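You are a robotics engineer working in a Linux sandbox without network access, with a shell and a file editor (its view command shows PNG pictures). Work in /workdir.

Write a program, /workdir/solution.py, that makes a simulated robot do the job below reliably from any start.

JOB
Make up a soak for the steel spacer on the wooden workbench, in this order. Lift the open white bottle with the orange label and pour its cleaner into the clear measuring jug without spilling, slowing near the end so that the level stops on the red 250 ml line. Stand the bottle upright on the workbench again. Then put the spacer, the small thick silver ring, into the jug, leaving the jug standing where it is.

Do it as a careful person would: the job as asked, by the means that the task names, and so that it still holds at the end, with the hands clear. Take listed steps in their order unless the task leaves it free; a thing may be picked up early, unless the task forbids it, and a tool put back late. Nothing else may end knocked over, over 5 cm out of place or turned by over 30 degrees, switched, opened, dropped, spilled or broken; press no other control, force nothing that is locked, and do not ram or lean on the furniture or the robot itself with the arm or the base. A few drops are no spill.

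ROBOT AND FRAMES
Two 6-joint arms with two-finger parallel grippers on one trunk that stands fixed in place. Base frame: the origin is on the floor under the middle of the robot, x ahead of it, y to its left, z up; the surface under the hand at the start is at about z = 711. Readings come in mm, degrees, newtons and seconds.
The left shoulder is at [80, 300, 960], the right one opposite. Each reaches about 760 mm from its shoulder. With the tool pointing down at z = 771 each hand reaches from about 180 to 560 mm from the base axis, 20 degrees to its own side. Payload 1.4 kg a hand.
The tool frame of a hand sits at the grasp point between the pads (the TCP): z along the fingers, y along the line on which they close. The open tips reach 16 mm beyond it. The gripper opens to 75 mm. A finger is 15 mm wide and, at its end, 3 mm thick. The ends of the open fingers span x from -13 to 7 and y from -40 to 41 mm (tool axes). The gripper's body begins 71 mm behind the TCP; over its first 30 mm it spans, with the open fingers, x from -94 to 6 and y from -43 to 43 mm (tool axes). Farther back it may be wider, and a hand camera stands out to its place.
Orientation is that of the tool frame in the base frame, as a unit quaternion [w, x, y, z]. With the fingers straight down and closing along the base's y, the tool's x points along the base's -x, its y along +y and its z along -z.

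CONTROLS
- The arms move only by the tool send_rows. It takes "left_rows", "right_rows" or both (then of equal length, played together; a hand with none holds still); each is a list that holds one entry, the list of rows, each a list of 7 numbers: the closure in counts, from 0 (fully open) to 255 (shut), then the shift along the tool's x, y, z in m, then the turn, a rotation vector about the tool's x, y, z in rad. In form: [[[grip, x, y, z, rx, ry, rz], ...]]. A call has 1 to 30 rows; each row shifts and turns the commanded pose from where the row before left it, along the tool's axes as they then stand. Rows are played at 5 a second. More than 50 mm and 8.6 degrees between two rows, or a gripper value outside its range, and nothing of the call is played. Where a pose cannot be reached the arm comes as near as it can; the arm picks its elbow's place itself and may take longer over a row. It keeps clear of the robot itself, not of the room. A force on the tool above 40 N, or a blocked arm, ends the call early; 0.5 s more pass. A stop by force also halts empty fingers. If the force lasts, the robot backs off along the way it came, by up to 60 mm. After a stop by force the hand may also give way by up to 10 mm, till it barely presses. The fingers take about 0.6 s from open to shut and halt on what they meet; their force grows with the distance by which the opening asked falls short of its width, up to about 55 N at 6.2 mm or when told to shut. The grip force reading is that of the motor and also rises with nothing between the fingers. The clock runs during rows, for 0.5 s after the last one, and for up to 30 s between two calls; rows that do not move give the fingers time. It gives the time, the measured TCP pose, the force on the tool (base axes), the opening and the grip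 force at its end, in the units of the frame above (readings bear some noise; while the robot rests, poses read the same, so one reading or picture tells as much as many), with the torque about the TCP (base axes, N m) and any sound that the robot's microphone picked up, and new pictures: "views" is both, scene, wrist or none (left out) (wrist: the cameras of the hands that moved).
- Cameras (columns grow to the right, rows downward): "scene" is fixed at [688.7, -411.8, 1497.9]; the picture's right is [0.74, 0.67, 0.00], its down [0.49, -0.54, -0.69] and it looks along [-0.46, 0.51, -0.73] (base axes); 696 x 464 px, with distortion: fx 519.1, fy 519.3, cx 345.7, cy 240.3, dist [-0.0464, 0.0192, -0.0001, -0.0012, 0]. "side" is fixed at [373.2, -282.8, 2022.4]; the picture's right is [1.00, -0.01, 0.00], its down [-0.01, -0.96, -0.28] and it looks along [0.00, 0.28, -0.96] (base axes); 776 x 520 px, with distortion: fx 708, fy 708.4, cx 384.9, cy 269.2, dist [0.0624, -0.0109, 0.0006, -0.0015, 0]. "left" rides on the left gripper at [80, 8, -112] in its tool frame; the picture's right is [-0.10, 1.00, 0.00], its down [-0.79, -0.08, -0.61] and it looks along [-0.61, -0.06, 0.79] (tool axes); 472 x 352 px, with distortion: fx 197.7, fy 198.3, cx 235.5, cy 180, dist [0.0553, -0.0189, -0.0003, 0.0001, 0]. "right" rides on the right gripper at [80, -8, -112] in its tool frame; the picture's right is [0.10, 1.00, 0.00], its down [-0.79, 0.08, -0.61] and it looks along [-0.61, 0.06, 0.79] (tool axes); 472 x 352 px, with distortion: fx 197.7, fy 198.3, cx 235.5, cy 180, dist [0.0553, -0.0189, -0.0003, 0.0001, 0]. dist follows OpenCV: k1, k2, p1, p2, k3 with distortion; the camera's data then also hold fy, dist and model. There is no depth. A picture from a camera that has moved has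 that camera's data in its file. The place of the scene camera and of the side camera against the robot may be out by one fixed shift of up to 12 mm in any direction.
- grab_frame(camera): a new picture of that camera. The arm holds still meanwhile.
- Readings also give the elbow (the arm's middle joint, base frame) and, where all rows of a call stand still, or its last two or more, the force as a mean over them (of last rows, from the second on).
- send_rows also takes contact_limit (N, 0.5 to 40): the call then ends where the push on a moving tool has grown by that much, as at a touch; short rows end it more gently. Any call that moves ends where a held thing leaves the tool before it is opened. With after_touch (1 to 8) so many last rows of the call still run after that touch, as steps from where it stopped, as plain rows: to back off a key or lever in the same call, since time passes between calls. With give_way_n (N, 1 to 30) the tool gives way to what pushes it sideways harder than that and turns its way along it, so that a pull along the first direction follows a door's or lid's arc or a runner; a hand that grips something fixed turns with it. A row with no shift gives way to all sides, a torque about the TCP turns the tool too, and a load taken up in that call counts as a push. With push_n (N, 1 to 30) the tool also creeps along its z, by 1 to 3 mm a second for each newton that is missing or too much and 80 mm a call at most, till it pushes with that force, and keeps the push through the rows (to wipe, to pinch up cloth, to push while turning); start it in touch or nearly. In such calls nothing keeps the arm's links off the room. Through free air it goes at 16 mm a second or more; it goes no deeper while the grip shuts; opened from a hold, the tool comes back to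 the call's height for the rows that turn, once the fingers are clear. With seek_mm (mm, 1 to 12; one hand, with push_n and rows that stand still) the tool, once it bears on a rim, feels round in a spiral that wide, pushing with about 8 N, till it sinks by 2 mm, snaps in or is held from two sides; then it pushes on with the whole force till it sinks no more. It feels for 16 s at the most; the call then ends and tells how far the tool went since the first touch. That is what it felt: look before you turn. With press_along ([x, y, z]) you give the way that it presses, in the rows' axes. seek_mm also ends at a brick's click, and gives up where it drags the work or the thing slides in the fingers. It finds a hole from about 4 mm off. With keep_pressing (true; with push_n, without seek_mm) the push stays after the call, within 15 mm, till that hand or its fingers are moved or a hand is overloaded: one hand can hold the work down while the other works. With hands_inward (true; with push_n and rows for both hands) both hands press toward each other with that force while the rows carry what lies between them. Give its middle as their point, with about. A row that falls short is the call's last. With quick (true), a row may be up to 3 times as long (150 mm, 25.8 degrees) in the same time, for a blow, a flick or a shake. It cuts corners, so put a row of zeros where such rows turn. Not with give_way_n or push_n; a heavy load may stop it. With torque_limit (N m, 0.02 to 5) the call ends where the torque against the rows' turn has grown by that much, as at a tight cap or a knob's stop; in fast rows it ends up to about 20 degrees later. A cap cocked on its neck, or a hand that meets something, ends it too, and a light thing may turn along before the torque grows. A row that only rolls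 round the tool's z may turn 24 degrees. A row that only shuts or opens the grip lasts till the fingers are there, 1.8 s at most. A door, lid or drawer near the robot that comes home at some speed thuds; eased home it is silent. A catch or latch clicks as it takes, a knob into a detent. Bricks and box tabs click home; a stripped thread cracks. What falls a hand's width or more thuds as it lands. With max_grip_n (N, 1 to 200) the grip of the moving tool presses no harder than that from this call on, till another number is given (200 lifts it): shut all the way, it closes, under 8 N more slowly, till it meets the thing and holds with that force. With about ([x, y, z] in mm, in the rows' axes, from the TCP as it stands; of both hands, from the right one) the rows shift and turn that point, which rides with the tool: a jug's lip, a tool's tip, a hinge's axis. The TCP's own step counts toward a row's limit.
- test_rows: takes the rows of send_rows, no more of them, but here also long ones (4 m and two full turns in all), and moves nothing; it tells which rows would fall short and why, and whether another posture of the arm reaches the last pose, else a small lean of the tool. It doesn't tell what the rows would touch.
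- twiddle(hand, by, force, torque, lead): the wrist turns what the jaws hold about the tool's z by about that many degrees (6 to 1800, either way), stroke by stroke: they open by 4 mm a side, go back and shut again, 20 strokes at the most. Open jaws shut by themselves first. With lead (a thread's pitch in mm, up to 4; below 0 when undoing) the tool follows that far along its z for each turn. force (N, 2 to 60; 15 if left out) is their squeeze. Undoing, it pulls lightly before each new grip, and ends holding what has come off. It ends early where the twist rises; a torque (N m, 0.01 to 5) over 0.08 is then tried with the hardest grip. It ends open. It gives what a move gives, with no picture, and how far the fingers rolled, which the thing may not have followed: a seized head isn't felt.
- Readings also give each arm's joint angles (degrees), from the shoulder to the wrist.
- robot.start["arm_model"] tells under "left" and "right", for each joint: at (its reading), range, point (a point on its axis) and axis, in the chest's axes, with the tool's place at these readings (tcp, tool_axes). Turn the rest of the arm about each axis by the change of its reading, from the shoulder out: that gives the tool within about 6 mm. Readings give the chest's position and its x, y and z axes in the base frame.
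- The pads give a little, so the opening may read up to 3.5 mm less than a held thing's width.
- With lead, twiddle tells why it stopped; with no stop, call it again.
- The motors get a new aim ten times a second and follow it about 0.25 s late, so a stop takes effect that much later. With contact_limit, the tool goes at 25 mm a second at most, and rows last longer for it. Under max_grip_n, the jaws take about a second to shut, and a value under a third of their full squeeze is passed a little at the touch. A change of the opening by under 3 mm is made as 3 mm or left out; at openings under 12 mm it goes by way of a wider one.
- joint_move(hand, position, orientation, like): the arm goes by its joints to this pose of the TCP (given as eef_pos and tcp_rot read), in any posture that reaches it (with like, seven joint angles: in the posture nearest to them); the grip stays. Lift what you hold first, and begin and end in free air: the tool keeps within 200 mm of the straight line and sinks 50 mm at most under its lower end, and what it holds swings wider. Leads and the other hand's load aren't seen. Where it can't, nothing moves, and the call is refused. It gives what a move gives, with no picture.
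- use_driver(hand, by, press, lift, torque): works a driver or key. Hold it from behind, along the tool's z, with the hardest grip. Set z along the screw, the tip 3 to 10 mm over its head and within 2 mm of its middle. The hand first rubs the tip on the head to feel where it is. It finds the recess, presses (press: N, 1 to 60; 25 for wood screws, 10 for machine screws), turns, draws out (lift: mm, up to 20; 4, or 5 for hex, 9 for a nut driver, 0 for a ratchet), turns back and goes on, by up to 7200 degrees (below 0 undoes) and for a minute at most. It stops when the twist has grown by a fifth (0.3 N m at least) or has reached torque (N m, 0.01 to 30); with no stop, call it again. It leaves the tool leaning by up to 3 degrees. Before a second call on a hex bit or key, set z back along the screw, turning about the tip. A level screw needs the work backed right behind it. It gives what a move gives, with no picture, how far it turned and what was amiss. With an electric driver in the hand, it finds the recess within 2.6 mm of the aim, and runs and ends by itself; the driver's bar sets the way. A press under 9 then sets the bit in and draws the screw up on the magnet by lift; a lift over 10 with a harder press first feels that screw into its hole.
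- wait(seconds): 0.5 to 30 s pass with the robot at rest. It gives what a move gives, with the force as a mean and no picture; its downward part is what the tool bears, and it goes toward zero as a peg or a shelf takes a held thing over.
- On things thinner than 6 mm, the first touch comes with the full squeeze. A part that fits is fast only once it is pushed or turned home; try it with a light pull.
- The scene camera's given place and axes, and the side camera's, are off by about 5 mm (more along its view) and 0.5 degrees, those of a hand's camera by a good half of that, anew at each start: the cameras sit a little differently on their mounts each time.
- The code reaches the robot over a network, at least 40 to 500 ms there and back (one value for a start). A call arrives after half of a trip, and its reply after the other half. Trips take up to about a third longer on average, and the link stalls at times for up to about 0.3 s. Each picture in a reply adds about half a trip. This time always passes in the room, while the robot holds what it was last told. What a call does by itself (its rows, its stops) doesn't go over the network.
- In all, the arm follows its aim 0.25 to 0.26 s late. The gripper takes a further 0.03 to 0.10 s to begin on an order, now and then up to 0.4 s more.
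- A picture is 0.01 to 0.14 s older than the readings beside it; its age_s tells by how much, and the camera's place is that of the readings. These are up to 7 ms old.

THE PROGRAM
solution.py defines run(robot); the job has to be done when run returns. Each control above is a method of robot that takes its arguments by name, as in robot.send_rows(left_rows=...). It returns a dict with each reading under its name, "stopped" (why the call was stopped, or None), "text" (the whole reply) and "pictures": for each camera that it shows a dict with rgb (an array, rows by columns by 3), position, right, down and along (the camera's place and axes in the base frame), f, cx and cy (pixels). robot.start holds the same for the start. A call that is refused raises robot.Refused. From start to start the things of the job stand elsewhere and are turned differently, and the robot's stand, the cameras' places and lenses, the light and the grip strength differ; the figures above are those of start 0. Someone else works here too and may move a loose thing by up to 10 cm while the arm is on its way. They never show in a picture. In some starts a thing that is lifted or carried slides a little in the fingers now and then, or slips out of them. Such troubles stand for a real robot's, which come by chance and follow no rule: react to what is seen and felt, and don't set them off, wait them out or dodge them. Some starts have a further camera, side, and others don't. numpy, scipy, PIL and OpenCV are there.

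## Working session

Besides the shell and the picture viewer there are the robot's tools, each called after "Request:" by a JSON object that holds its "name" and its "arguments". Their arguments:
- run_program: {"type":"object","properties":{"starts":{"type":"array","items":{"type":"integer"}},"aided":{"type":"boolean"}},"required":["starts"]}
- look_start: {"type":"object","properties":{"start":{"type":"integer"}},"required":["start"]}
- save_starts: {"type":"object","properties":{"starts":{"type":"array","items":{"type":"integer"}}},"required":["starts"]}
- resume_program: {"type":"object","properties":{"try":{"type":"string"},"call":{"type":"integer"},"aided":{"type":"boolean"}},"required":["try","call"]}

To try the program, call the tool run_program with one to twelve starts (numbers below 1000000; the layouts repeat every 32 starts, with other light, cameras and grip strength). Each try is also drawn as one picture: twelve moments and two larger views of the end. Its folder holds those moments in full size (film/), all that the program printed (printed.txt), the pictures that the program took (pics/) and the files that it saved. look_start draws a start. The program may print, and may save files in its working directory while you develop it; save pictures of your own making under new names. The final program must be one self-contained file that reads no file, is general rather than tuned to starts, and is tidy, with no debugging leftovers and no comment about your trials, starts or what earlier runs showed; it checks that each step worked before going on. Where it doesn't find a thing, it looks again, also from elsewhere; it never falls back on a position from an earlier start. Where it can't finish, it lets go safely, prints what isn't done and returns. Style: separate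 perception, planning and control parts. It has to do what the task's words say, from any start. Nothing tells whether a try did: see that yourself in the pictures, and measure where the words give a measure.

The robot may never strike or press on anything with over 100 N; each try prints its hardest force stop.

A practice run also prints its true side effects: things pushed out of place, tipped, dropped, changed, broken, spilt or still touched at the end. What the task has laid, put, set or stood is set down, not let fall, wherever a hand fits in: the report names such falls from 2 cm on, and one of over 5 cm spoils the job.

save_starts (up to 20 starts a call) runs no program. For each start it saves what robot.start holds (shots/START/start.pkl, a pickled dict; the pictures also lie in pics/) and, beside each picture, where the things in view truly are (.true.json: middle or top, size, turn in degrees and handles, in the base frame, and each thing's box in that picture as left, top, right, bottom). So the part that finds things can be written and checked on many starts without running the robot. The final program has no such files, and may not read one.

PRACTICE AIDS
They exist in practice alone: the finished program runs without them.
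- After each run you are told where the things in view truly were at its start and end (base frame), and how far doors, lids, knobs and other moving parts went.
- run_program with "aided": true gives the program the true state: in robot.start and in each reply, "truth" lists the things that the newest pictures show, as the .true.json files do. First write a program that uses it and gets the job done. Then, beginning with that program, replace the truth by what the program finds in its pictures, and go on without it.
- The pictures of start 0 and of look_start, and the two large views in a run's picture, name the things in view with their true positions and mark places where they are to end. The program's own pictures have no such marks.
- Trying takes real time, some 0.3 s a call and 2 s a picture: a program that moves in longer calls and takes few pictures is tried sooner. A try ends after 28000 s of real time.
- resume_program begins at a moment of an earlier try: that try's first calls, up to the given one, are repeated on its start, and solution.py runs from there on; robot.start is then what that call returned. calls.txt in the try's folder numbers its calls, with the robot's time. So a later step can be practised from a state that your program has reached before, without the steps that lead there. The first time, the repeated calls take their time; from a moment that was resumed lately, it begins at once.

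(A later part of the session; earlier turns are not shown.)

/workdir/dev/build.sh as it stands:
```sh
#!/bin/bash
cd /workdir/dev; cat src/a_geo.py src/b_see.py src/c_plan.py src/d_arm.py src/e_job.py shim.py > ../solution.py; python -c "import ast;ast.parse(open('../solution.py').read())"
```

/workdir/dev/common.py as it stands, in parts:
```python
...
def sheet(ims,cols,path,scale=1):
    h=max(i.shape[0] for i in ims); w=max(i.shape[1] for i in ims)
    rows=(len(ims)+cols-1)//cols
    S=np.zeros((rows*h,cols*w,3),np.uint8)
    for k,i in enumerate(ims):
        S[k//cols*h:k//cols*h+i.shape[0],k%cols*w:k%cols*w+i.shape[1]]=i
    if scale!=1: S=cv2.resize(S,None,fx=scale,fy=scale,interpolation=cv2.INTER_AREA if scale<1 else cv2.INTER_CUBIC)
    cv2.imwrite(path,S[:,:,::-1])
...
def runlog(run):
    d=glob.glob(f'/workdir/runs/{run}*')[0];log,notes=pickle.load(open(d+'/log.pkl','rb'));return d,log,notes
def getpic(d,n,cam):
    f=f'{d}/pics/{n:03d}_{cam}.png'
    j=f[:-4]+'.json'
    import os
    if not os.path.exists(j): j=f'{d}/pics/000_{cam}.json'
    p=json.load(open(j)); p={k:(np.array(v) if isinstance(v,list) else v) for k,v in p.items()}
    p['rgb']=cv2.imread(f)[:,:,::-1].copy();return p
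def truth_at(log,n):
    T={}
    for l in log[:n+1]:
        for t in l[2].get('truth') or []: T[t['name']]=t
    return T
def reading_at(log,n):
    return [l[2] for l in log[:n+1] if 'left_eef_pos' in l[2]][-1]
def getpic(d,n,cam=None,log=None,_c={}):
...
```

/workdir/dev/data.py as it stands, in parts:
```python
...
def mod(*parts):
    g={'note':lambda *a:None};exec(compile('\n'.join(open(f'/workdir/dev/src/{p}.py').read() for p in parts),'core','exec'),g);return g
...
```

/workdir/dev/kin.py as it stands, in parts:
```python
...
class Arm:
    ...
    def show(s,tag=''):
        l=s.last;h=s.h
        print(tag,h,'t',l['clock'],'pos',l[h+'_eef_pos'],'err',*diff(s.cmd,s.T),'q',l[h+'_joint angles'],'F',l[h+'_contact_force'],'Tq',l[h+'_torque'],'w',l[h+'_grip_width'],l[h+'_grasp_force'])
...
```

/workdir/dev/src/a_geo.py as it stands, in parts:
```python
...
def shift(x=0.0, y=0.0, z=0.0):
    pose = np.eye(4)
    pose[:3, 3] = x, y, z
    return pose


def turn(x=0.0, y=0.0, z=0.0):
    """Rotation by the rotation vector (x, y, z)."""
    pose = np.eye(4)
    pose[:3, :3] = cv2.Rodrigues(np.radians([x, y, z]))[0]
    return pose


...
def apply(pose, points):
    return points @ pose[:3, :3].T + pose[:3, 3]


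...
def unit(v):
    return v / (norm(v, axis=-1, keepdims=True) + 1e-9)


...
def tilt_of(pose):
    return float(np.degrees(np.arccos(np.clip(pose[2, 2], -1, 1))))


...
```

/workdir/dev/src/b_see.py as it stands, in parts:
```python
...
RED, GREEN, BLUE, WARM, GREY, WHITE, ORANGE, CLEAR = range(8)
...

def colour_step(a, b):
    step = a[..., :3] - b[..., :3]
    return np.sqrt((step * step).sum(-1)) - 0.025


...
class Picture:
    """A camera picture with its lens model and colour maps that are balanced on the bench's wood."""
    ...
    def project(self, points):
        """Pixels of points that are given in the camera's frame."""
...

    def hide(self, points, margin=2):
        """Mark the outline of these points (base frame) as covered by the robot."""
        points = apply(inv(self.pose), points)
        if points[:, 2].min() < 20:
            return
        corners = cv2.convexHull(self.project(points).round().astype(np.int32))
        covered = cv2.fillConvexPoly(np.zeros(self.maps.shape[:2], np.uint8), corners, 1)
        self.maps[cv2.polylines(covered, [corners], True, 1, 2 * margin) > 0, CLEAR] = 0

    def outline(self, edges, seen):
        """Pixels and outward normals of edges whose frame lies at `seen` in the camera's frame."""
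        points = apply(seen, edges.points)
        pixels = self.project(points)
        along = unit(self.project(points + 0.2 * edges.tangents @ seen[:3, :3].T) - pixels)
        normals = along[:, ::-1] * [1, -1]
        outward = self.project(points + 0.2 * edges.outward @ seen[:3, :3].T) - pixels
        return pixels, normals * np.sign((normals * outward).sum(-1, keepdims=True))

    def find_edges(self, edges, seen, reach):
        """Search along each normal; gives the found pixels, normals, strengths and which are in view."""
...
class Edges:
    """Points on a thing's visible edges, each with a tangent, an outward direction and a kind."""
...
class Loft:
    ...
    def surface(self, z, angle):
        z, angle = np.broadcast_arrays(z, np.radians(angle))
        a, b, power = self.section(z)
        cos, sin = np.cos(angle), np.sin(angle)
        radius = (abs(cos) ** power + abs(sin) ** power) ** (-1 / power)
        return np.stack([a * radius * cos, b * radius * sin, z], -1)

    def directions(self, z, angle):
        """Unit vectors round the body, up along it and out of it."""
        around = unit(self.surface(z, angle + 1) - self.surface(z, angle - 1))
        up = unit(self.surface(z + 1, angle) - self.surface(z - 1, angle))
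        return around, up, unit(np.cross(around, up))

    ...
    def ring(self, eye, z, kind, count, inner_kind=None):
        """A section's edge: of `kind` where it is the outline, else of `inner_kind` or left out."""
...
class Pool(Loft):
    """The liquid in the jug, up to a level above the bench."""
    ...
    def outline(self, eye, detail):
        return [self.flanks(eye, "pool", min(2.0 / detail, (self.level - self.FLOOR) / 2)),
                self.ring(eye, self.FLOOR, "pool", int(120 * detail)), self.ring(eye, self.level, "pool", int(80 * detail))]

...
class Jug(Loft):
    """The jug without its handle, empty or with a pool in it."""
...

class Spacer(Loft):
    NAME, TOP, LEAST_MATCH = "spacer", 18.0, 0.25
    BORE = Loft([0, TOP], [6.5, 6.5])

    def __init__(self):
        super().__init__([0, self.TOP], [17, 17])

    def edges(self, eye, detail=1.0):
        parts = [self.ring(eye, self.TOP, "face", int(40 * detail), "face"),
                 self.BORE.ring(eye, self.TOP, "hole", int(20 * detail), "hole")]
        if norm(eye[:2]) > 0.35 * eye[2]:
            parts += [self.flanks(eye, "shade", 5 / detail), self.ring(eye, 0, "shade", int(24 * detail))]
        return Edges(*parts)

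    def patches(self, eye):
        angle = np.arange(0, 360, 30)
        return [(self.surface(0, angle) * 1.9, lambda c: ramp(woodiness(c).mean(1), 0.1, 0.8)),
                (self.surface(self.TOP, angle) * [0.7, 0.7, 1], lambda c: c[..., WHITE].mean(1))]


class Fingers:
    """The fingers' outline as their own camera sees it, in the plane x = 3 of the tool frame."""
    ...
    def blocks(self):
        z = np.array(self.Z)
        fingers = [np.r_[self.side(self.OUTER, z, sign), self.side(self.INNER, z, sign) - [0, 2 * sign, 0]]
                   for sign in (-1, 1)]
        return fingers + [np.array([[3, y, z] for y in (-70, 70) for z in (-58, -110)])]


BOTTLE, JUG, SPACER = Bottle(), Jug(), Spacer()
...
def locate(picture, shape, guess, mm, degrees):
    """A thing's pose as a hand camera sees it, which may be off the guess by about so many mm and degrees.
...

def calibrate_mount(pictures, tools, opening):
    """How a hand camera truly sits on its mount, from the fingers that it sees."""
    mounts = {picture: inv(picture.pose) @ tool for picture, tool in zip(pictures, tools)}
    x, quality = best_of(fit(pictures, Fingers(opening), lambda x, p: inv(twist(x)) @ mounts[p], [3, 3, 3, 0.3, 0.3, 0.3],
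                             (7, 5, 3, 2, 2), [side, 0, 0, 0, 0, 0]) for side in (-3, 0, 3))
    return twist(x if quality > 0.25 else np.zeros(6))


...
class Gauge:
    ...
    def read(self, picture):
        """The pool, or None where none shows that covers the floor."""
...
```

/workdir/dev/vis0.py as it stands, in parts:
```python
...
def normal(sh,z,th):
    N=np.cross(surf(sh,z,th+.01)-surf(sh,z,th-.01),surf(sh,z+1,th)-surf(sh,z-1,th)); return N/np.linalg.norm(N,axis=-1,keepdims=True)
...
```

```bash
cd /workdir/dev; cat > t19.py <<'E'
from data import *;G=mod('a_geo','b_see','c_plan');globals().update(G)
import time
rng=np.random.default_rng(0);R={}
for run in sys.argv[1].split(','):
    d,log,notes=runlog(run);L=[n for n in notes if n[1]=='look'];prev=None
    for k,n in enumerate(L):
        raw=getpic(d,n[0]);p=Picture(raw,False);rd=reading_at(log,n[0]);side=raw['cam']
        p.pose=n[3];w,x,y,z=rd[side+'_tcp_rot'];T=shift(*rd[side+'_eef_pos']);T[:3,:3]=Rotation.from_quat([x,y,z,w]).as_matrix()
        for b in Fingers(rd[side+'_grip_width']).blocks(): p.hide(apply(T,b))
        shape={'bottle':BOTTLE,'spacer':SPACER,'jug':Jug(Pool(n[7])) if n[7] else JUG}[n[2]]
        key=n[2]+('F' if n[7] else '');idx=idx+1 if prev==key and n[0]-last<9 else 0;prev=key;last=n[0]
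        prior=(12,3) if idx==0 else (4,1.5)
        o=[]
        for dist in (20,35,60,100):
            a=rng.uniform(0,6.28);g=shift(dist*np.cos(a),dist*np.sin(a))@n[4]
            pose,q=locate(p,shape,g,*prior);err=norm((apply(pose,np.array([0,0,shape.TOP/2]))-apply(n[4],np.array([0,0,shape.TOP/2]))))
            o.append('%.2f/%.0f/%.0f°'%(q,err,tilt_of(pose)))
        print(run[4:],key,idx,'q%.2f'%n[5],*o)
E
time python t19.py 011_start0,011_start10,011_start25
```

```text
start0 bottle 0 q0.61 0.61/0/3° 0.61/0/3° 0.61/0/3° 0.10/115/1°
start0 bottle 1 q0.58 0.59/0/3° 0.08/34/4° 0.10/66/3° 0.06/98/3°
start0 bottle 0 q0.60 0.61/0/2° 0.60/0/2° 0.47/31/2° 0.34/100/4°
start0 bottle 1 q0.47 0.46/1/3° 0.18/22/2° 0.25/59/3° 0.23/101/4°
start0 bottle 2 q0.45 0.45/1/3° 0.24/21/3° 0.35/50/3° 0.25/80/4°
start0 bottle 3 q0.36 0.37/14/2° 0.27/26/4° 0.16/60/3° 0.12/104/5°
start0 jug 0 q0.22 0.32/52/1° 0.30/53/0° 0.33/32/4° 0.20/64/1°
start0 jug 1 q0.32 0.19/11/4° 0.18/25/4° 0.14/67/6° 0.08/94/6°
start0 jug 0 q0.18 0.20/14/4° 0.15/20/4° 0.21/6/8° 0.20/98/9°
start0 spacer 0 q0.80 0.79/1/3° 0.79/1/3° 0.08/26/2° 0.00/100/3°
start0 spacer 1 q0.74 0.73/1/4° 0.10/25/6° 0.02/60/3° 0.00/100/3°
start0 spacer 2 q0.72 0.69/3/4° 0.11/25/2° 0.10/56/6° 0.04/100/4°
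start0 jugF 0 q0.35 0.33/0/4° 0.22/18/3° 0.23/30/4° 0.09/111/4°
start0 jugF 1 q0.32 0.21/13/3° 0.13/31/6° 0.11/59/4° 0.09/103/3°
start0 jugF 0 q0.23 0.23/29/4° 0.19/47/1° 0.20/49/1° 0.18/54/2°
start10 bottle 0 q0.69 0.70/0/2° 0.69/0/2° 0.68/0/2° 0.00/100/2°
start10 bottle 1 q0.65 0.65/0/2° 0.16/21/2° 0.09/64/2° 0.24/102/4°
start10 bottle 0 q0.71 0.71/0/2° 0.70/0/2° 0.36/4/4° 0.17/129/7°
start10 bottle 1 q0.63 0.63/1/1° 0.32/23/3° 0.29/51/1° 0.05/102/1°
start10 bottle 0 q0.71 0.71/0/2° 0.71/0/2° 0.40/26/6° 0.28/72/6°
start10 bottle 1 q0.64 0.61/0/2° 0.34/39/2° 0.13/54/0° 0.14/104/5°
start10 bottle 0 q0.69 0.69/0/2° 0.70/0/2° 0.17/58/5° 0.18/132/8°
start10 bottle 1 q0.63 0.63/1/2° 0.16/25/1° 0.19/70/3° 0.25/102/5°
start10 bottle 0 q0.50 0.50/0/1° 0.50/1/1° 0.28/76/7° 0.29/140/6°
start10 bottle 1 q0.49 0.42/23/1° 0.15/46/1° 0.14/49/0° 0.07/90/1°
start10 bottle 2 q0.44 0.47/1/1° 0.40/20/0° 0.11/70/1° 0.12/92/3°
start10 bottle 3 q0.41 0.36/18/0° 0.18/23/1° 0.36/65/1° 0.07/107/1°
start10 jug 0 q0.25 0.23/30/4° 0.25/36/5° 0.30/40/5° 0.12/60/4°
start10 jug 1 q0.35 0.21/18/2° 0.10/21/1° 0.15/59/3° 0.05/82/1°
start10 jug 0 q0.16 0.15/14/1° 0.17/14/1° 0.11/51/3° 0.15/129/4°
start10 spacer 0 q0.45 0.45/0/3° 0.46/0/3° 0.31/11/7° 0.00/100/2°
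start10 spacer 1 q0.40 0.40/1/4° 0.06/22/5° 0.00/61/2° 0.01/101/3°
start10 spacer 2 q0.34 0.30/6/5° 0.06/22/4° 0.01/56/2° 0.00/100/2°
start10 jugF 0 q0.35 0.29/9/3° 0.28/4/2° 0.19/17/8° 0.04/87/1°
start10 jugF 1 q0.26 0.18/17/4° 0.07/28/3° 0.08/70/1° 0.04/97/1°
start10 jugF 0 q0.28 0.28/1/1° 0.28/0/1° 0.22/40/4° 0.08/106/1°
start25 bottle 0 q0.66 0.69/1/8° 0.68/1/8° 0.68/2/8° 0.21/79/5°
start25 bottle 1 q0.68 0.60/5/7° 0.21/30/8° 0.36/47/5° 0.09/100/7°
start25 bottle 0 q0.67 0.69/6/8° 0.69/5/8° 0.27/22/3° 0.12/126/4°
start25 bottle 1 q0.68 0.67/4/6° 0.16/38/8° 0.21/49/7° 0.15/100/6°
start25 bottle 0 q0.67 0.68/0/6° 0.52/24/7° 0.41/69/6° 0.24/121/11°
start25 bottle 1 q0.54 0.51/3/6° 0.29/25/5° 0.37/60/6° 0.09/108/6°
start25 bottle 2 q0.51 0.51/0/5° 0.31/25/5° 0.33/74/6° 0.19/92/5°
start25 bottle 3 q0.46 0.43/4/5° 0.37/40/5° 0.15/60/6° 0.08/89/5°
start25 jug 0 q0.18 0.15/32/8° 0.18/26/6° 0.17/43/7° 0.16/89/5°
start25 jug 1 q0.25 0.18/17/3° 0.14/32/3° 0.07/64/2° 0.07/87/4°
start25 jug 0 q0.19 0.19/2/2° 0.18/28/4° 0.15/36/3° 0.13/75/5°
start25 spacer 0 q0.52 0.50/1/4° 0.50/1/4° 0.09/22/10° 0.00/100/4°
start25 spacer 1 q0.43 0.34/11/2° 0.18/17/8° 0.01/61/3° 0.02/102/4°
start25 spacer 2 q0.40 0.26/9/6° 0.08/23/5° 0.02/61/3° 0.07/99/4°
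start25 jugF 0 q0.25 0.26/7/3° 0.28/5/5° 0.23/14/8° 0.06/117/4°
start25 jugF 1 q0.21 0.17/4/3° 0.06/16/3° 0.11/51/5° 0.07/102/4°
start25 jugF 0 q0.22 0.21/1/2° 0.19/25/4° 0.12/37/2° 0.08/83/4°
real	0m52.294s
user	0m51.484s
sys	0m0.936s
```

```bash
cd /workdir/dev; python - <<'E'
import re
s=open('src/b_see.py').read()
s=s.replace('''def calibrate_mount(''','''def edges_kept(shape, seen, before, after, slack):
    """Of a thing's edges in an earlier picture: the share that a later one shows in place, and how many it can show."""
    edges = shape.edges(inv(seen)[:3, 3])
    then, _, strength, _ = before.find_edges(edges, seen, 3 + slack)
    now, _, new_strength, in_view = after.find_edges(edges, seen, 3 + slack)
    kept = np.minimum(strength, 1.5 * new_strength) * (norm(now - then, axis=1) < slack)
    return float(kept[in_view].sum() / (strength[in_view].sum() + 1e-6)), float(strength[in_view].sum())


def calibrate_mount(''')
open('src/b_see.py','w').write(s)
E
cat > t20.py <<'E'
from data import *;G=mod('a_geo','b_see','c_plan');globals().update(G)
rng=np.random.default_rng(0)
def pic(d,log,n,pose=None,sh=None):
    raw=getpic(d,n)
    if sh is not None: raw['rgb']=np.roll(raw['rgb'],sh,(0,1))
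    p=Picture(raw,False);rd=reading_at(log,n);side=raw['cam']
    if pose is not None: p.pose=pose
    w,x,y,z=rd[side+'_tcp_rot'];T=shift(*rd[side+'_eef_pos']);T[:3,:3]=Rotation.from_quat([x,y,z,w]).as_matrix()
    for b in Fingers(rd[side+'_grip_width']).blocks(): p.hide(apply(T,b))
    return p
for run in sys.argv[1].split(','):
    d,log,notes=runlog(run);L=[n for n in notes if n[1]=='look' and n[2]=='jug'];n=L[1];F=[m for m in notes if m[1]=='find' and m[2]=='jug' and m[0]<n[0]][-1]
    p=pic(d,log,n[0],n[3]);print(run,'fixed',F[3][:3,3].round(),'hover',L[0][4][:3,3].round(),'watch',n[4][:3,3].round(),'q%.2f'%n[5])
    o=[]
    for k in range(6):
        g=F[3] if k==0 else p.pose@turn(*rng.normal(0,1.5,3))@inv(p.pose)@shift(*rng.normal(0,6,2))@F[3]
        pose,q=locate(p,JUG,g,12,3);o.append('%.2f/%.0f'%(q,norm(pose[:3,3]-n[4][:3,3])))
    print('  wide',*o)
    seen=inv(p.pose)@n[4];P=[m for m in notes if m[1]=='pour' and m[5]<0.6]
    print('  kept',*['%.2f'%edges_kept(JUG,seen,p,pic(d,log,m[0]),3.5)[0] for m in P[::3]],'n%.0f'%edges_kept(JUG,seen,p,p,3.5)[1])
    print('  moved',*['%.2f'%edges_kept(JUG,seen,p,pic(d,log,P[0][0],None,sh),3.5)[0] for sh in ((0,8),(0,-15),(0,30),(8,0),(-8,0),(15,0),(-15,0),(-30,0))])
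E
python t20.py 011_start0,011_start3,011_start10,011_start25
```

```text
011_start0 fixed [429.  15. 711.] hover [438.  -1. 727.] watch [432.  11. 732.] q0.32
  wide 0.26/2 0.26/1 0.27/6 0.26/1 0.26/6 0.26/7
  kept 0.64 0.57 0.50 0.51 0.52 0.45 0.52 0.50 0.50 n45
  moved 0.27 0.47 0.33 0.64 0.62 0.42 0.57 0.41
011_start3 fixed [488. -47. 711.] hover [492. -52. 710.] watch [495. -60. 714.] q0.32
  wide 0.31/1 0.32/0 0.32/0 0.32/0 0.32/0 0.31/0
  kept 0.68 0.70 0.61 0.51 0.51 0.53 0.49 0.53 0.54 0.54 0.51 n46
  moved 0.41 0.28 0.32 0.44 0.55 0.38 0.51 0.37
011_start10 fixed [513.  83. 711.] hover [506.  64. 710.] watch [506.  66. 712.] q0.35
  wide 0.27/1 0.27/0 0.27/1 0.27/2 0.27/0 0.27/3
  kept 0.68 0.66 0.57 0.58 0.54 0.58 0.59 0.57 0.60 0.59 0.61 n41
  moved 0.33 0.35 0.27 0.47 0.54 0.42 0.62 0.39
011_start25 fixed [379. -67. 711.] hover [372. -63. 697.] watch [384. -66. 700.] q0.25
  wide 0.22/8 0.22/1 0.22/0 0.21/1 0.22/8 0.23/0
  kept 0.74 0.72 0.65 0.60 0.58 0.51 0.51 0.49 0.50 0.53 n37
  moved 0.32 0.33 0.28 0.60 0.59 0.47 0.57 0.44
```

```bash
cd /workdir/dev; cat > t21.py <<'E'
from data import *;G=mod('a_geo','b_see','c_plan');globals().update(G)
ims=[]
for run in sys.argv[1].split(','):
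    d,log,notes=runlog(run);n=[n for n in notes if n[1]=='look' and n[2]=='jug'][1];P=[m for m in notes if m[1]=='pour' and m[5]<0.02]
    H=[m for m in notes if m[1]=='held' and m[0]<P[-1][0]][-1]
    a=getpic(d,n[0])['rgb'];b=getpic(d,P[-1][0])['rgb'];ims+=[a[:300,70:400],b[:300,70:400]]
    for k in (H[0]-1,H[0]):
        p=Picture(getpic(d,k),True);c=p.project(apply(inv(p.pose),np.array([[*truth_at(log,k)['measuring jug']['centre']]])))[0].astype(int)
        ims.append(cv2.resize(p.rgb[max(c[1]-75,0):c[1]+75,c[0]-82:c[0]+83],None,fx=2,fy=2,interpolation=cv2.INTER_CUBIC))
sheet(ims,4,'/workdir/v/a.png')
E
python t21.py 011_start0,011_start10,011_start25
```

```text
(no output)
```

View /workdir/v/a.png

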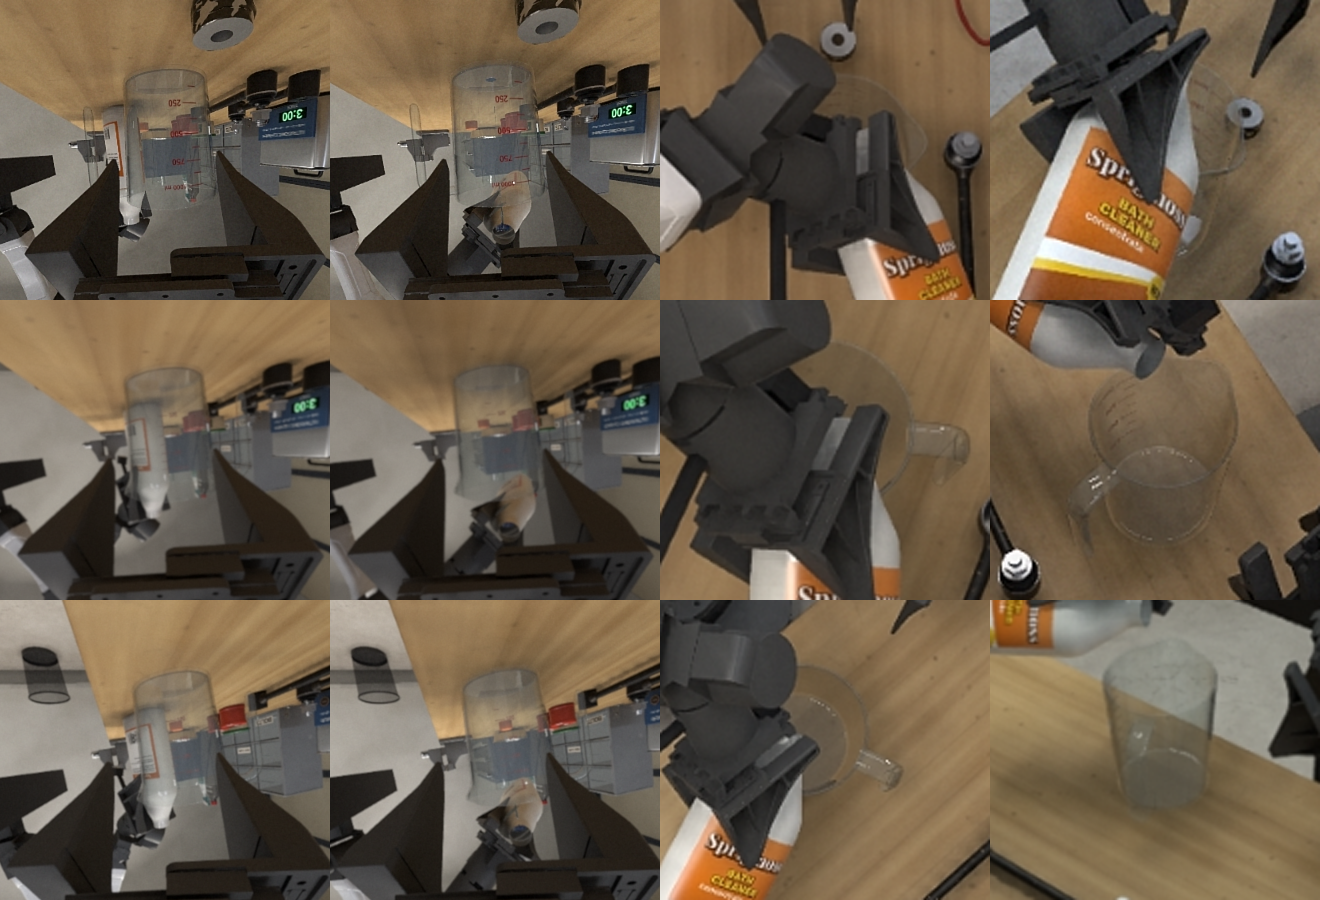

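```bash
cd /workdir/dev; python - <<'E'
s=open('src/b_see.py').read()
s=s.replace('''class Spacer(Loft):''','''class JugFoot(Loft):
    """The edge on which the empty jug stands."""

    def __init__(self):
        super().__init__([0, 10], [47.5, 48.3])

    def edges(self, eye, detail=1.0):
        return Edges(self.ring(eye, 1, "glass", int(120 * detail)))


class Spacer(Loft):''')
open('src/b_see.py','w').write(s)
E
sed -i 's/edges_kept(JUG/edges_kept(JugFoot()/g; s/for k in range(6)/for k in range(0)/' t20.py; python t20.py 011_start0,011_start3,011_start10,011_start25
```

```text
011_start0 fixed [429.  15. 711.] hover [438.  -1. 727.] watch [432.  11. 732.] q0.32
  wide
  kept 0.56 0.55 0.42 0.40 0.41 0.34 0.39 0.37 0.35 n38
  moved 0.25 0.40 0.31 0.84 0.45 0.53 0.51 0.48
011_start3 fixed [488. -47. 711.] hover [492. -52. 710.] watch [495. -60. 714.] q0.32
  wide
  kept 0.84 0.85 0.61 0.48 0.50 0.55 0.54 0.46 0.55 0.49 0.46 n41
  moved 0.51 0.29 0.43 0.40 0.42 0.40 0.39 0.33
011_start10 fixed [513.  83. 711.] hover [506.  64. 710.] watch [506.  66. 712.] q0.35
  wide
  kept 0.72 0.66 0.56 0.51 0.49 0.49 0.46 0.47 0.44 0.44 0.44 n40
  moved 0.34 0.38 0.38 0.43 0.40 0.43 0.43 0.39
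011_start25 fixed [379. -67. 711.] hover [372. -63. 697.] watch [384. -66. 700.] q0.25
  wide
  kept 0.82 0.74 0.59 0.51 0.49 0.40 0.40 0.34 0.36 0.40 n38
  moved 0.45 0.34 0.39 0.49 0.44 0.39 0.39 0.32
```

```bash
cd /workdir/dev; python - <<'E'
s=open('src/b_see.py').read()
a=s.index('def edges_kept(');b=s.index('def calibrate_mount(')
s=s[:a]+'''def drift(before, after, points):
    """How far the patch round these points has shifted between two pictures of a camera at rest.

    Gives the shift in pixels, how alike the patch is there, and the share of it that the robot leaves in view.
    """
    reach = 14
    corners = cv2.convexHull(before.project(apply(inv(before.pose), points)).round().astype(np.int32))
    patch = cv2.dilate(cv2.fillConvexPoly(np.zeros(before.maps.shape[:2], np.uint8), corners, 1), np.ones((11, 11))) > 0
    in_view = patch & (before.maps[..., CLEAR] > 0) & (after.maps[..., CLEAR] > 0)
    rows, columns = np.nonzero(in_view)
    if len(rows) < 100:
        return 0.0, 0.0, 0.0
    then, now = (cv2.GaussianBlur(np.clip(p.maps[..., WARM], -0.1, 0.9), (0, 0), 1.0) for p in (before, after))
    steps = np.indices((reach + 1,) * 2).reshape(2, -1).T * 2 - reach
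    now = np.pad(now, reach, "edge")[rows + reach + steps[:, :1], columns + reach + steps[:, 1:]]
    then = then[rows, columns]
    likeness = unit(now - now.mean(1, keepdims=True)) @ unit(then - then.mean())
    return float(norm(steps[likeness.argmax()])), float(likeness.max()), len(rows) / patch.sum()


'''+s[b:]
a=s.index('class JugFoot(');b=s.index('class Spacer(')
s=s[:a]+s[b:]
s=s.replace('''    def directions(self, z, angle):''','''    def hull(self, top=None):
        """Points all over the side, up to a height."""
        return self.surface(np.linspace(self.z[0], top or self.z[-1], 30)[:, None], np.arange(0, 360, 15)).reshape(-1, 3)

    def directions(self, z, angle):''')
open('src/b_see.py','w').write(s)
E
cat >> data.py <<'E'
def tcp(rd,side):
    from scipy.spatial.transform import Rotation
    w,x,y,z=rd[side+'_tcp_rot'];T=np.eye(4);T[:3,3]=rd[side+'_eef_pos'];T[:3,:3]=Rotation.from_quat([x,y,z,w]).as_matrix();return T
def mpic(G,d,log,n,pose=None,sh=None):
    raw=getpic(d,n);cam=raw['cam']
    if sh is not None: raw['rgb']=np.roll(raw['rgb'],sh,(0,1))
    p=G['Picture'](raw,cam in('side','scene'));rd=reading_at(log,n);p.cam=cam
    if pose is not None: p.pose=pose
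    for side in('left','right'):
        T=tcp(rd,side);o=rd[side+'_grip_width']
        for b in [G['apply'](T,b) for b in G['Fingers'](o).blocks()] if side==cam else G['Chain'](side).blocks(T,o): p.hide(b)
    return p
E
cat > t20.py <<'E'
from data import *;G=mod('a_geo','b_see','c_plan');globals().update(G);import time
f=lambda r:'%.0f/%.2f/%.1f'%r
for run in sys.argv[1].split(','):
    d,log,notes=runlog(run);L=[n for n in notes if n[1]=='look' and n[2]=='jug'];n=L[1]
    p=mpic(G,d,log,n[0],n[3]);P=[m for m in notes if m[1]=='pour' and m[5]<0.3];pts=apply(n[4],JUG.hull(10))
    t=time.process_time();print(run,'hand',*[f(drift(p,mpic(G,d,log,m[0]),pts)) for m in P[::4]],'%.2fs'%((time.process_time()-t)/len(P[::4])))
    print('  moved',*[f(drift(p,mpic(G,d,log,P[0][0],None,sh),pts)) for sh in ((0,30),(25,0),(-25,0),(-50,0))])
    fx=[i for i,l in enumerate(log) if l[0]=='grab_frame' and l[1]['camera'] in('side','scene')]
    for name,shape in(('jug',JUG),('spacer',SPACER)):
        F=[m for m in notes if m[1]=='find' and m[2]==name][0];pts=apply(F[3],shape.hull())
        for cam in('scene','side'):
            I=[i for i in fx if log[i][1]['camera']==cam];p=mpic(G,d,log,I[0])
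            print('  ',name,cam,*[f(drift(p,mpic(G,d,log,i),pts)) for i in I[1:]])
E
python t20.py 011_start0,011_start3,011_start10,011_start25
```

```text
011_start0 hand 3/0.90/1.0 3/0.89/1.0 4/0.89/1.0 4/0.89/1.0 4/0.89/1.0 4/0.88/1.0 6/0.88/1.0 0.09s
  moved 15/0.40/1.0 14/0.59/1.0 14/0.21/1.0 15/0.52/1.0
   jug scene 0/1.00/1.0 0/1.00/1.0 15/0.01/0.6 2/0.35/0.4 7/0.24/0.5 6/0.27/0.4 2/0.74/1.0 2/0.74/1.0 2/0.75/1.0 2/0.75/1.0 4/0.61/1.0
   jug side 0/1.00/1.0 0/1.00/1.0 0/0.70/0.3 15/0.72/0.2 14/0.41/0.1 14/0.48/0.1 2/0.75/1.0 2/0.75/1.0 2/0.75/1.0 2/0.75/1.0 3/0.73/1.0
   spacer scene 0/1.00/1.0 0/1.00/1.0 0/0.98/1.0 0/1.00/1.0 0/1.00/1.0 0/1.00/1.0 0/1.00/1.0 0/1.00/1.0 0/1.00/1.0 0/1.00/1.0 18/0.45/1.0
   spacer side 0/1.00/1.0 0/1.00/1.0 0/1.00/0.9 0/1.00/0.9 0/0.69/0.9 0/0.75/0.9 0/1.00/1.0 0/1.00/1.0 0/1.00/1.0 0/1.00/1.0 4/0.51/1.0
011_start3 hand 0/0.98/1.0 0/0.97/1.0 2/0.96/1.0 2/0.97/1.0 2/0.97/1.0 2/0.97/1.0 2/0.96/1.0 2/0.94/1.0 0.07s
  moved 14/0.49/1.0 14/0.53/1.0 14/0.44/1.0 8/0.59/1.0
   jug scene 0/0.96/1.0 0/0.96/1.0 0/0.91/1.0 0/0.96/1.0 0/0.95/1.0 0/0.92/1.0 2/0.78/1.0 8/0.75/1.0 6/0.75/1.0 10/0.76/1.0 10/0.76/1.0 13/0.76/1.0
   jug side 0/1.00/1.0 0/1.00/1.0 0/0.69/0.7 0/0.69/0.7 2/0.76/0.6 0/0.66/0.5 0/0.19/0.4 3/0.81/1.0 3/0.81/1.0 3/0.81/1.0 3/0.81/1.0 6/0.80/1.0
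   spacer scene 0/1.00/1.0 0/1.00/1.0 0/0.99/1.0 0/0.99/1.0 0/0.99/1.0 0/0.99/1.0 0/0.99/1.0 0/0.99/1.0 0/0.99/1.0 0/1.00/1.0 0/1.00/1.0 15/0.53/1.0
   spacer side 0/1.00/1.0 0/1.00/1.0 2/0.91/0.3 2/0.91/0.3 2/0.91/0.3 2/0.91/0.3 2/0.91/0.3 2/0.91/0.3 2/0.91/0.3 0/1.00/1.0 0/1.00/1.0 15/0.29/1.0
011_start10 hand 2/0.82/1.0 2/0.80/1.0 4/0.80/1.0 4/0.80/1.0 4/0.80/1.0 4/0.80/1.0 4/0.80/1.0 6/0.77/1.0 0.08s
  moved 18/0.46/1.0 14/0.66/1.0 17/0.37/1.0 10/0.51/1.0
   jug scene 0/1.00/1.0 0/1.00/1.0 0/1.00/1.0 3/0.88/1.0 3/0.89/1.0 20/0.57/1.0 15/0.56/1.0 10/0.69/1.0 7/0.25/1.0 8/0.42/1.0 4/0.40/1.0 4/0.40/1.0 6/0.35/1.0
   jug side 0/1.00/1.0 0/1.00/1.0 0/1.00/1.0 0/1.00/1.0 0/1.00/1.0 3/0.53/0.5 2/0.23/0.5 17/0.31/0.3 2/0.76/1.0 2/0.76/1.0 2/0.76/1.0 2/0.76/1.0 4/0.74/1.0
   spacer scene 0/1.00/1.0 0/1.00/1.0 0/1.00/1.0 0/1.00/1.0 0/1.00/1.0 13/0.72/0.6 11/0.71/0.6 13/0.71/0.6 13/0.70/0.6 14/0.70/0.6 0/1.00/1.0 0/1.00/1.0 13/0.34/1.0
   spacer side 0/1.00/1.0 0/1.00/1.0 0/1.00/1.0 0/1.00/1.0 0/1.00/1.0 0/0.99/0.5 0/0.99/0.5 0/0.99/0.5 0/1.00/0.5 0/1.00/0.5 0/1.00/1.0 0/1.00/1.0 12/0.55/1.0
011_start25 hand 2/0.91/1.0 2/0.89/1.0 2/0.89/1.0 4/0.88/1.0 4/0.88/1.0 4/0.88/1.0 4/0.88/1.0 4/0.84/1.0 0.05s
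  moved 14/0.53/1.0 14/0.73/1.0 18/0.46/1.0 13/0.57/1.0
   jug scene 0/1.00/1.0 0/0.99/1.0 0/0.99/1.0 0/0.95/1.0 2/0.95/1.0 2/0.94/1.0 2/0.94/1.0 2/0.60/1.0 2/0.61/1.0 0/0.61/1.0 2/0.60/1.0 2/0.60/1.0 2/0.50/1.0
   jug side 0/1.00/1.0 0/1.00/1.0 0/1.00/1.0 0/0.78/0.8 0/0.74/0.7 0/0.81/0.6 0/0.68/0.5 2/0.84/1.0 2/0.84/1.0 2/0.84/1.0 2/0.84/1.0 2/0.84/1.0 6/0.79/1.0
   spacer scene 0/1.00/1.0 0/1.00/1.0 0/1.00/1.0 0/1.00/1.0 0/1.00/1.0 0/1.00/1.0 0/1.00/1.0 0/1.00/1.0 0/1.00/1.0 0/1.00/1.0 0/1.00/1.0 0/1.00/1.0 16/0.62/1.0
   spacer side 0/1.00/1.0 0/1.00/1.0 0/1.00/1.0 0/0.00/0.0 0/0.00/0.0 0/0.00/0.0 0/0.00/0.0 0/0.00/0.0 0/0.00/0.0 0/0.00/0.0 0/1.00/1.0 0/1.00/1.0 4/0.60/1.0
```

```bash
cd /workdir/dev; python - <<'E'
s=open('src/b_see.py').read()
a=s.index('def drift(');b=s.index('def calibrate_mount(')
s=s[:a]+'''def bared(before, after, points):
    """The share of a thing, given by points, that has given way to bare wood between two pictures of a camera at rest."""
    then, now = (abs(cv2.blur(p.maps[..., WARM], (3, 3)) - 0.5) for p in (before, after))
    covered = before.patch(points) & (then > 0.1) & (before.maps[..., CLEAR] * after.maps[..., CLEAR] > 0)
    wood = (then - now > 0.08) & (now < 0.12) & (after.maps[..., GREEN] > 0.3)
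    return float(without_specks(wood & covered).sum() / max(covered.sum(), 150))


def drift(before, after, points, reach=14):
    """By how many pixels the patch round these points has shifted between two pictures, and how alike it is there."""
    rows, columns = np.nonzero(before.patch(points, margin=5))
    then, now = (cv2.blur(np.clip(p.maps[..., WARM], -0.1, 0.9), (3, 3)) for p in (before, after))
    steps = np.indices((reach + 1,) * 2).reshape(2, -1).T * 2 - reach
    then, now = then[rows, columns], np.pad(now, reach, "edge")[rows + reach + steps[:, :1], columns + reach + steps[:, 1:]]
    likeness = unit(now - now.mean(1, keepdims=True)) @ unit(then - then.mean())
    return float(norm(steps[likeness.argmax()])), float(likeness.max())


'''+s[b:]
a=s.index('    def hide(self');b=s.index('    def outline(self, edges, seen)')
s=s[:a]+'''    def patch(self, points, margin=0):
        """The pixels within the outline of these points (base frame)."""
        points, covered = apply(inv(self.pose), points), np.zeros(self.maps.shape[:2], np.uint8)
        if points[:, 2].min() > 20:
            corners = cv2.convexHull(self.project(points).round().astype(np.int32))
            cv2.polylines(cv2.fillConvexPoly(covered, corners, 1), [corners], True, 1, max(2 * margin, 1))
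        return covered > 0

    def hide(self, points):
        """Mark a part of the robot, given by points."""
        self.maps[self.patch(points, margin=2), CLEAR] = 0

'''+s[b:]
s=s.replace('''def colour_step(a, b):''','''def without_specks(mask):
    return cv2.morphologyEx(mask.astype(np.uint8), cv2.MORPH_OPEN, np.ones((2, 2))) > 0


def colour_step(a, b):''')
open('src/b_see.py','w').write(s)
E
cat > t20.py <<'E'
from data import *;G=mod('a_geo','b_see','c_plan');globals().update(G);import time
f=lambda r:'%.2f'%r
for run in sys.argv[1].split(','):
    d,log,notes=runlog(run);print(run)
    fx=[i for i,l in enumerate(log) if l[0]=='grab_frame' and l[1]['camera'] in('side','scene')]
    for name,shape,top in(('jug',JUG,30),('spacer',SPACER,None),('bottle',BOTTLE,None)):
        F=[m for m in notes if m[1]=='find' and m[2]==name][0];pts=apply(F[3],shape.hull(top))
        for cam in('scene','side'):
            I=[i for i in fx if log[i][1]['camera']==cam];p=mpic(G,d,log,I[0])
            print('  ',name,cam,*[f(bared(p,mpic(G,d,log,i),pts)) for i in I[1:]],' | ',*[f(bared(p,mpic(G,d,log,I[0],None,sh),pts)) for sh in((0,8),(-8,0),(8,0),(0,25))])
E
python t20.py 011_start0,011_start3,011_start10,011_start25
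```

```text
011_start0
   jug scene 0.00 0.00 0.01 0.01 0.02 0.02 0.01 0.01 0.00 0.00 0.00  |  0.16 0.16 0.10 0.51
   jug side 0.00 0.00 0.00 0.00 0.00 0.00 0.00 0.00 0.00 0.00 0.00  |  0.17 0.27 0.08 0.43
   spacer scene 0.00 0.00 0.00 0.00 0.00 0.00 0.00 0.00 0.00 0.00 0.79  |  0.31 0.33 0.32 0.66
   spacer side 0.00 0.00 0.00 0.00 0.00 0.00 0.00 0.00 0.00 0.00 0.99  |  0.47 0.51 0.45 1.00
   bottle scene 0.11 0.16 0.95 0.80 0.71 0.74 0.46 0.31 0.07 0.07 0.08  |  0.15 0.08 0.03 0.42
   bottle side 0.29 0.11 0.99 0.96 0.99 0.99 0.00 0.03 0.28 0.28 0.28  |  0.18 0.20 0.17 0.54
011_start3
   jug scene 0.00 0.00 0.00 0.00 0.00 0.00 0.00 0.00 0.00 0.00 0.00 0.01  |  0.12 0.10 0.19 0.47
   jug side 0.00 0.00 0.00 0.00 0.00 0.00 0.00 0.00 0.00 0.00 0.00 0.00  |  0.08 0.08 0.24 0.61
   spacer scene 0.00 0.00 0.00 0.00 0.00 0.00 0.00 0.00 0.00 0.00 0.00 1.00  |  0.39 0.29 0.39 1.00
   spacer side 0.00 0.00 0.00 0.00 0.00 0.00 0.00 0.00 0.00 0.00 0.00 0.97  |  0.47 0.51 0.49 0.99
   bottle scene 0.13 0.18 0.36 0.74 0.52 0.34 0.04 0.26 0.20 0.18 0.18 0.18  |  0.14 0.09 0.02 0.47
   bottle side 0.30 0.36 1.00 1.00 1.00 1.00 1.00 0.14 0.41 0.54 0.54 0.54  |  0.21 0.15 0.15 0.54
011_start10
   jug scene 0.00 0.00 0.00 0.00 0.00 0.00 0.00 0.00 0.00 0.00 0.00 0.00 0.00  |  0.04 0.06 0.15 0.35
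   jug side 0.00 0.00 0.00 0.00 0.00 0.00 0.00 0.00 0.00 0.00 0.00 0.00 0.00  |  0.14 0.31 0.08 0.60
   spacer scene 0.00 0.00 0.00 0.00 0.00 0.00 0.00 0.00 0.00 0.00 0.00 0.00 1.00  |  0.40 0.27 0.48 0.99
   spacer side 0.00 0.00 0.00 0.00 0.00 0.00 0.00 0.00 0.00 0.00 0.00 0.00 1.00  |  0.30 0.32 0.39 1.00
   bottle scene 0.00 0.00 0.00 0.29 0.25 0.27 0.17 0.07 0.54 0.31 0.29 0.29 0.29  |  0.17 0.03 0.13 0.53
   bottle side 0.00 0.00 0.00 0.30 0.27 0.47 0.52 0.63 0.18 0.22 0.29 0.29 0.29  |  0.12 0.12 0.15 0.46
011_start25
   jug scene 0.00 0.00 0.00 0.00 0.00 0.00 0.00 0.00 0.00 0.00 0.00 0.00 0.01  |  0.19 0.19 0.00 0.62
   jug side 0.00 0.00 0.00 0.00 0.00 0.00 0.00 0.00 0.00 0.00 0.00 0.00 0.00  |  0.13 0.08 0.16 0.47
   spacer scene 0.00 0.00 0.00 0.00 0.00 0.00 0.00 0.00 0.00 0.00 0.00 0.00 0.96  |  0.36 0.53 0.13 1.00
   spacer side 0.00 0.00 0.00 0.00 0.00 0.00 0.00 0.00 0.00 0.00 0.00 0.00 1.00  |  0.51 0.47 0.49 0.62
   bottle scene 0.00 0.09 0.15 0.42 0.41 0.52 0.54 0.37 0.14 0.24 0.04 0.04 0.05  |  0.16 0.10 0.01 0.38
   bottle side 0.00 0.25 0.10 0.26 0.44 0.55 0.57 0.24 0.03 0.15 0.26 0.26 0.26  |  0.18 0.21 0.11 0.47
```

```bash
cd /workdir/dev; cat > t21.py <<'E'
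from data import *;G=mod('a_geo','b_see','c_plan');globals().update(G)
ims=[]
for run in sys.argv[1].split(','):
    d,log,notes=runlog(run);L=[n for n in notes if n[1]=='look' and n[2]=='jug' and n[7]]
    fx=[i for i,l in enumerate(log) if l[0]=='grab_frame' and l[1]['camera'] in('side','scene')]
    for k in [L[0][0],L[2][0]]+fx[-2:]:
        p=Picture(getpic(d,k),True);c=p.project(apply(inv(p.pose),np.array([[*truth_at(log,k)['measuring jug']['centre'][:2],740]])))[0].astype(int)
        ims.append(cv2.resize(np.pad(p.rgb,((60,60),(60,60),(0,0)))[c[1]+10:c[1]+110,c[0]+5:c[0]+115],None,fx=2.5,fy=2.5,interpolation=cv2.INTER_CUBIC))
sheet(ims,4,'/workdir/v/a.png')
E
python t21.py 011_start0,011_start3,011_start10,011_start25
```

```text
Traceback (most recent call last):
  File "/workdir/dev/t21.py", line 8, in <module>
    ims.append(cv2.resize(np.pad(p.rgb,((60,60),(60,60),(0,0)))[c[1]+10:c[1]+110,c[0]+5:c[0]+115],None,fx=2.5,fy=2.5,interpolation=cv2.INTER_CUBIC))
               ~~~~~~~~~~^^^^^^^^^^^^^^^^^^^^^^^^^^^^^^^^^^^^^^^^^^^^^^^^^^^^^^^^^^^^^^^^^^^^^^^^^^^^^^^^^^^^^^^^^^^^^^^^^^^^^^^^^^^^^^^^^^^^^^^^^^
cv2.error: OpenCV(4.12.0) /io/opencv/modules/imgproc/src/resize.cpp:4208: error: (-215:Assertion failed) !ssize.empty() in function 'resize'
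```

View /workdir/v/a.png

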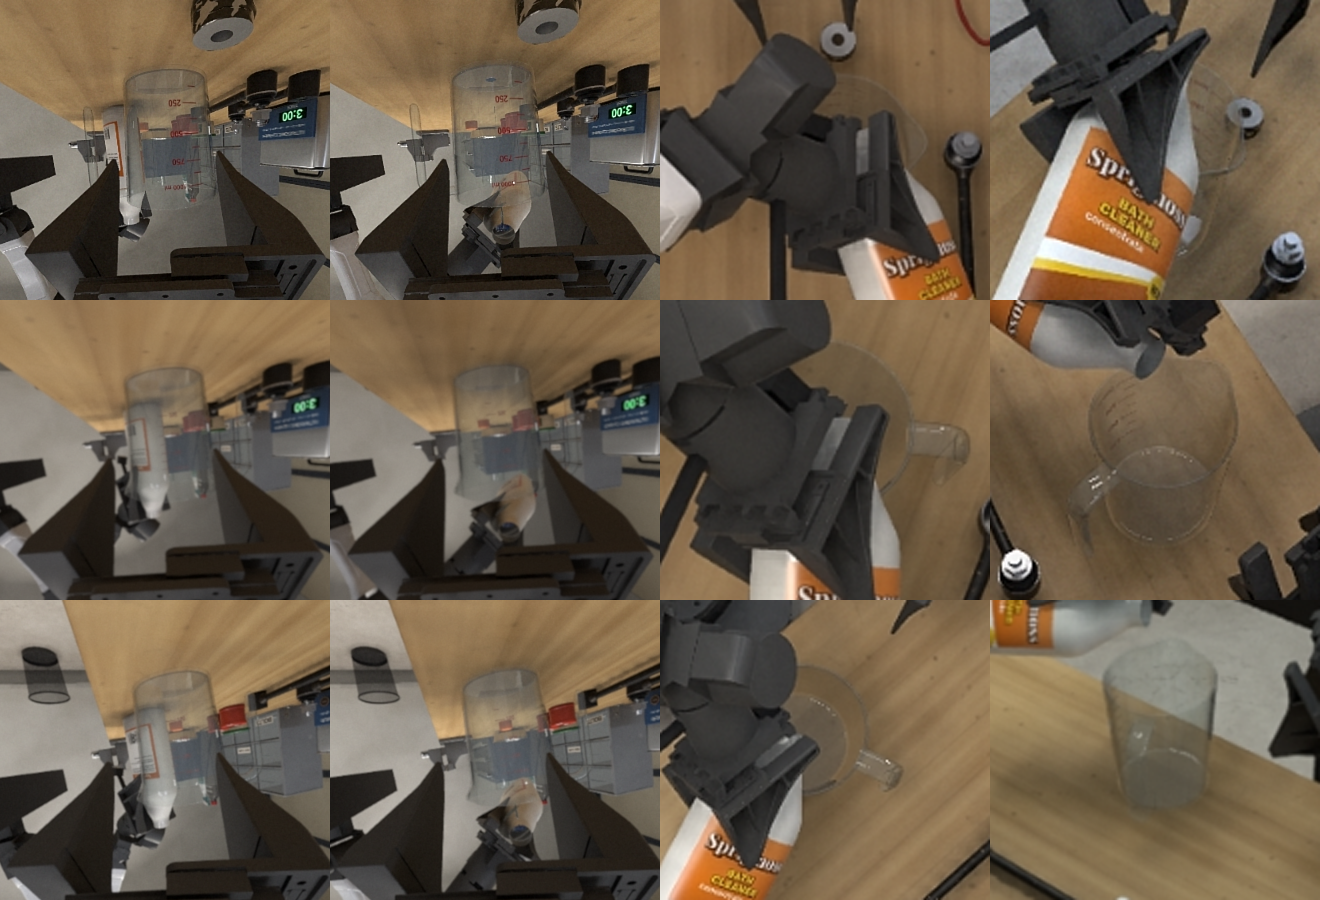

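```bash
cd /workdir/dev; cat > t21.py <<'E'
from data import *;G=mod('a_geo','b_see','c_plan');globals().update(G)
ims=[]
for run in sys.argv[1].split(','):
    d,log,notes=runlog(run);L=[n for n in notes if n[1]=='look' and n[2]=='jug' and n[7]]
    fx=[i for i,l in enumerate(log) if l[0]=='grab_frame' and l[1]['camera'] in('side','scene')]
    for k in fx[-4:]+[len(log)-1-[l[0] for l in log[::-1]].index('grab_frame')]:
        p=Picture(getpic(d,k),True);c=p.project(apply(inv(p.pose),np.array([[*L[0][6][:2,3],730]])))[0]
        z=1 if p.size[0]<500 else 1
        ims.append(cv2.resize(cv2.getRectSubPix(p.rgb,(100,90),tuple(map(float,c))),None,fx=2.5,fy=2.5,interpolation=cv2.INTER_CUBIC))
sheet(ims,5,'/workdir/v/a.png')
E
python t21.py 011_start0,011_start3,011_start10,011_start25 && echo ok
```

```text
ok
```

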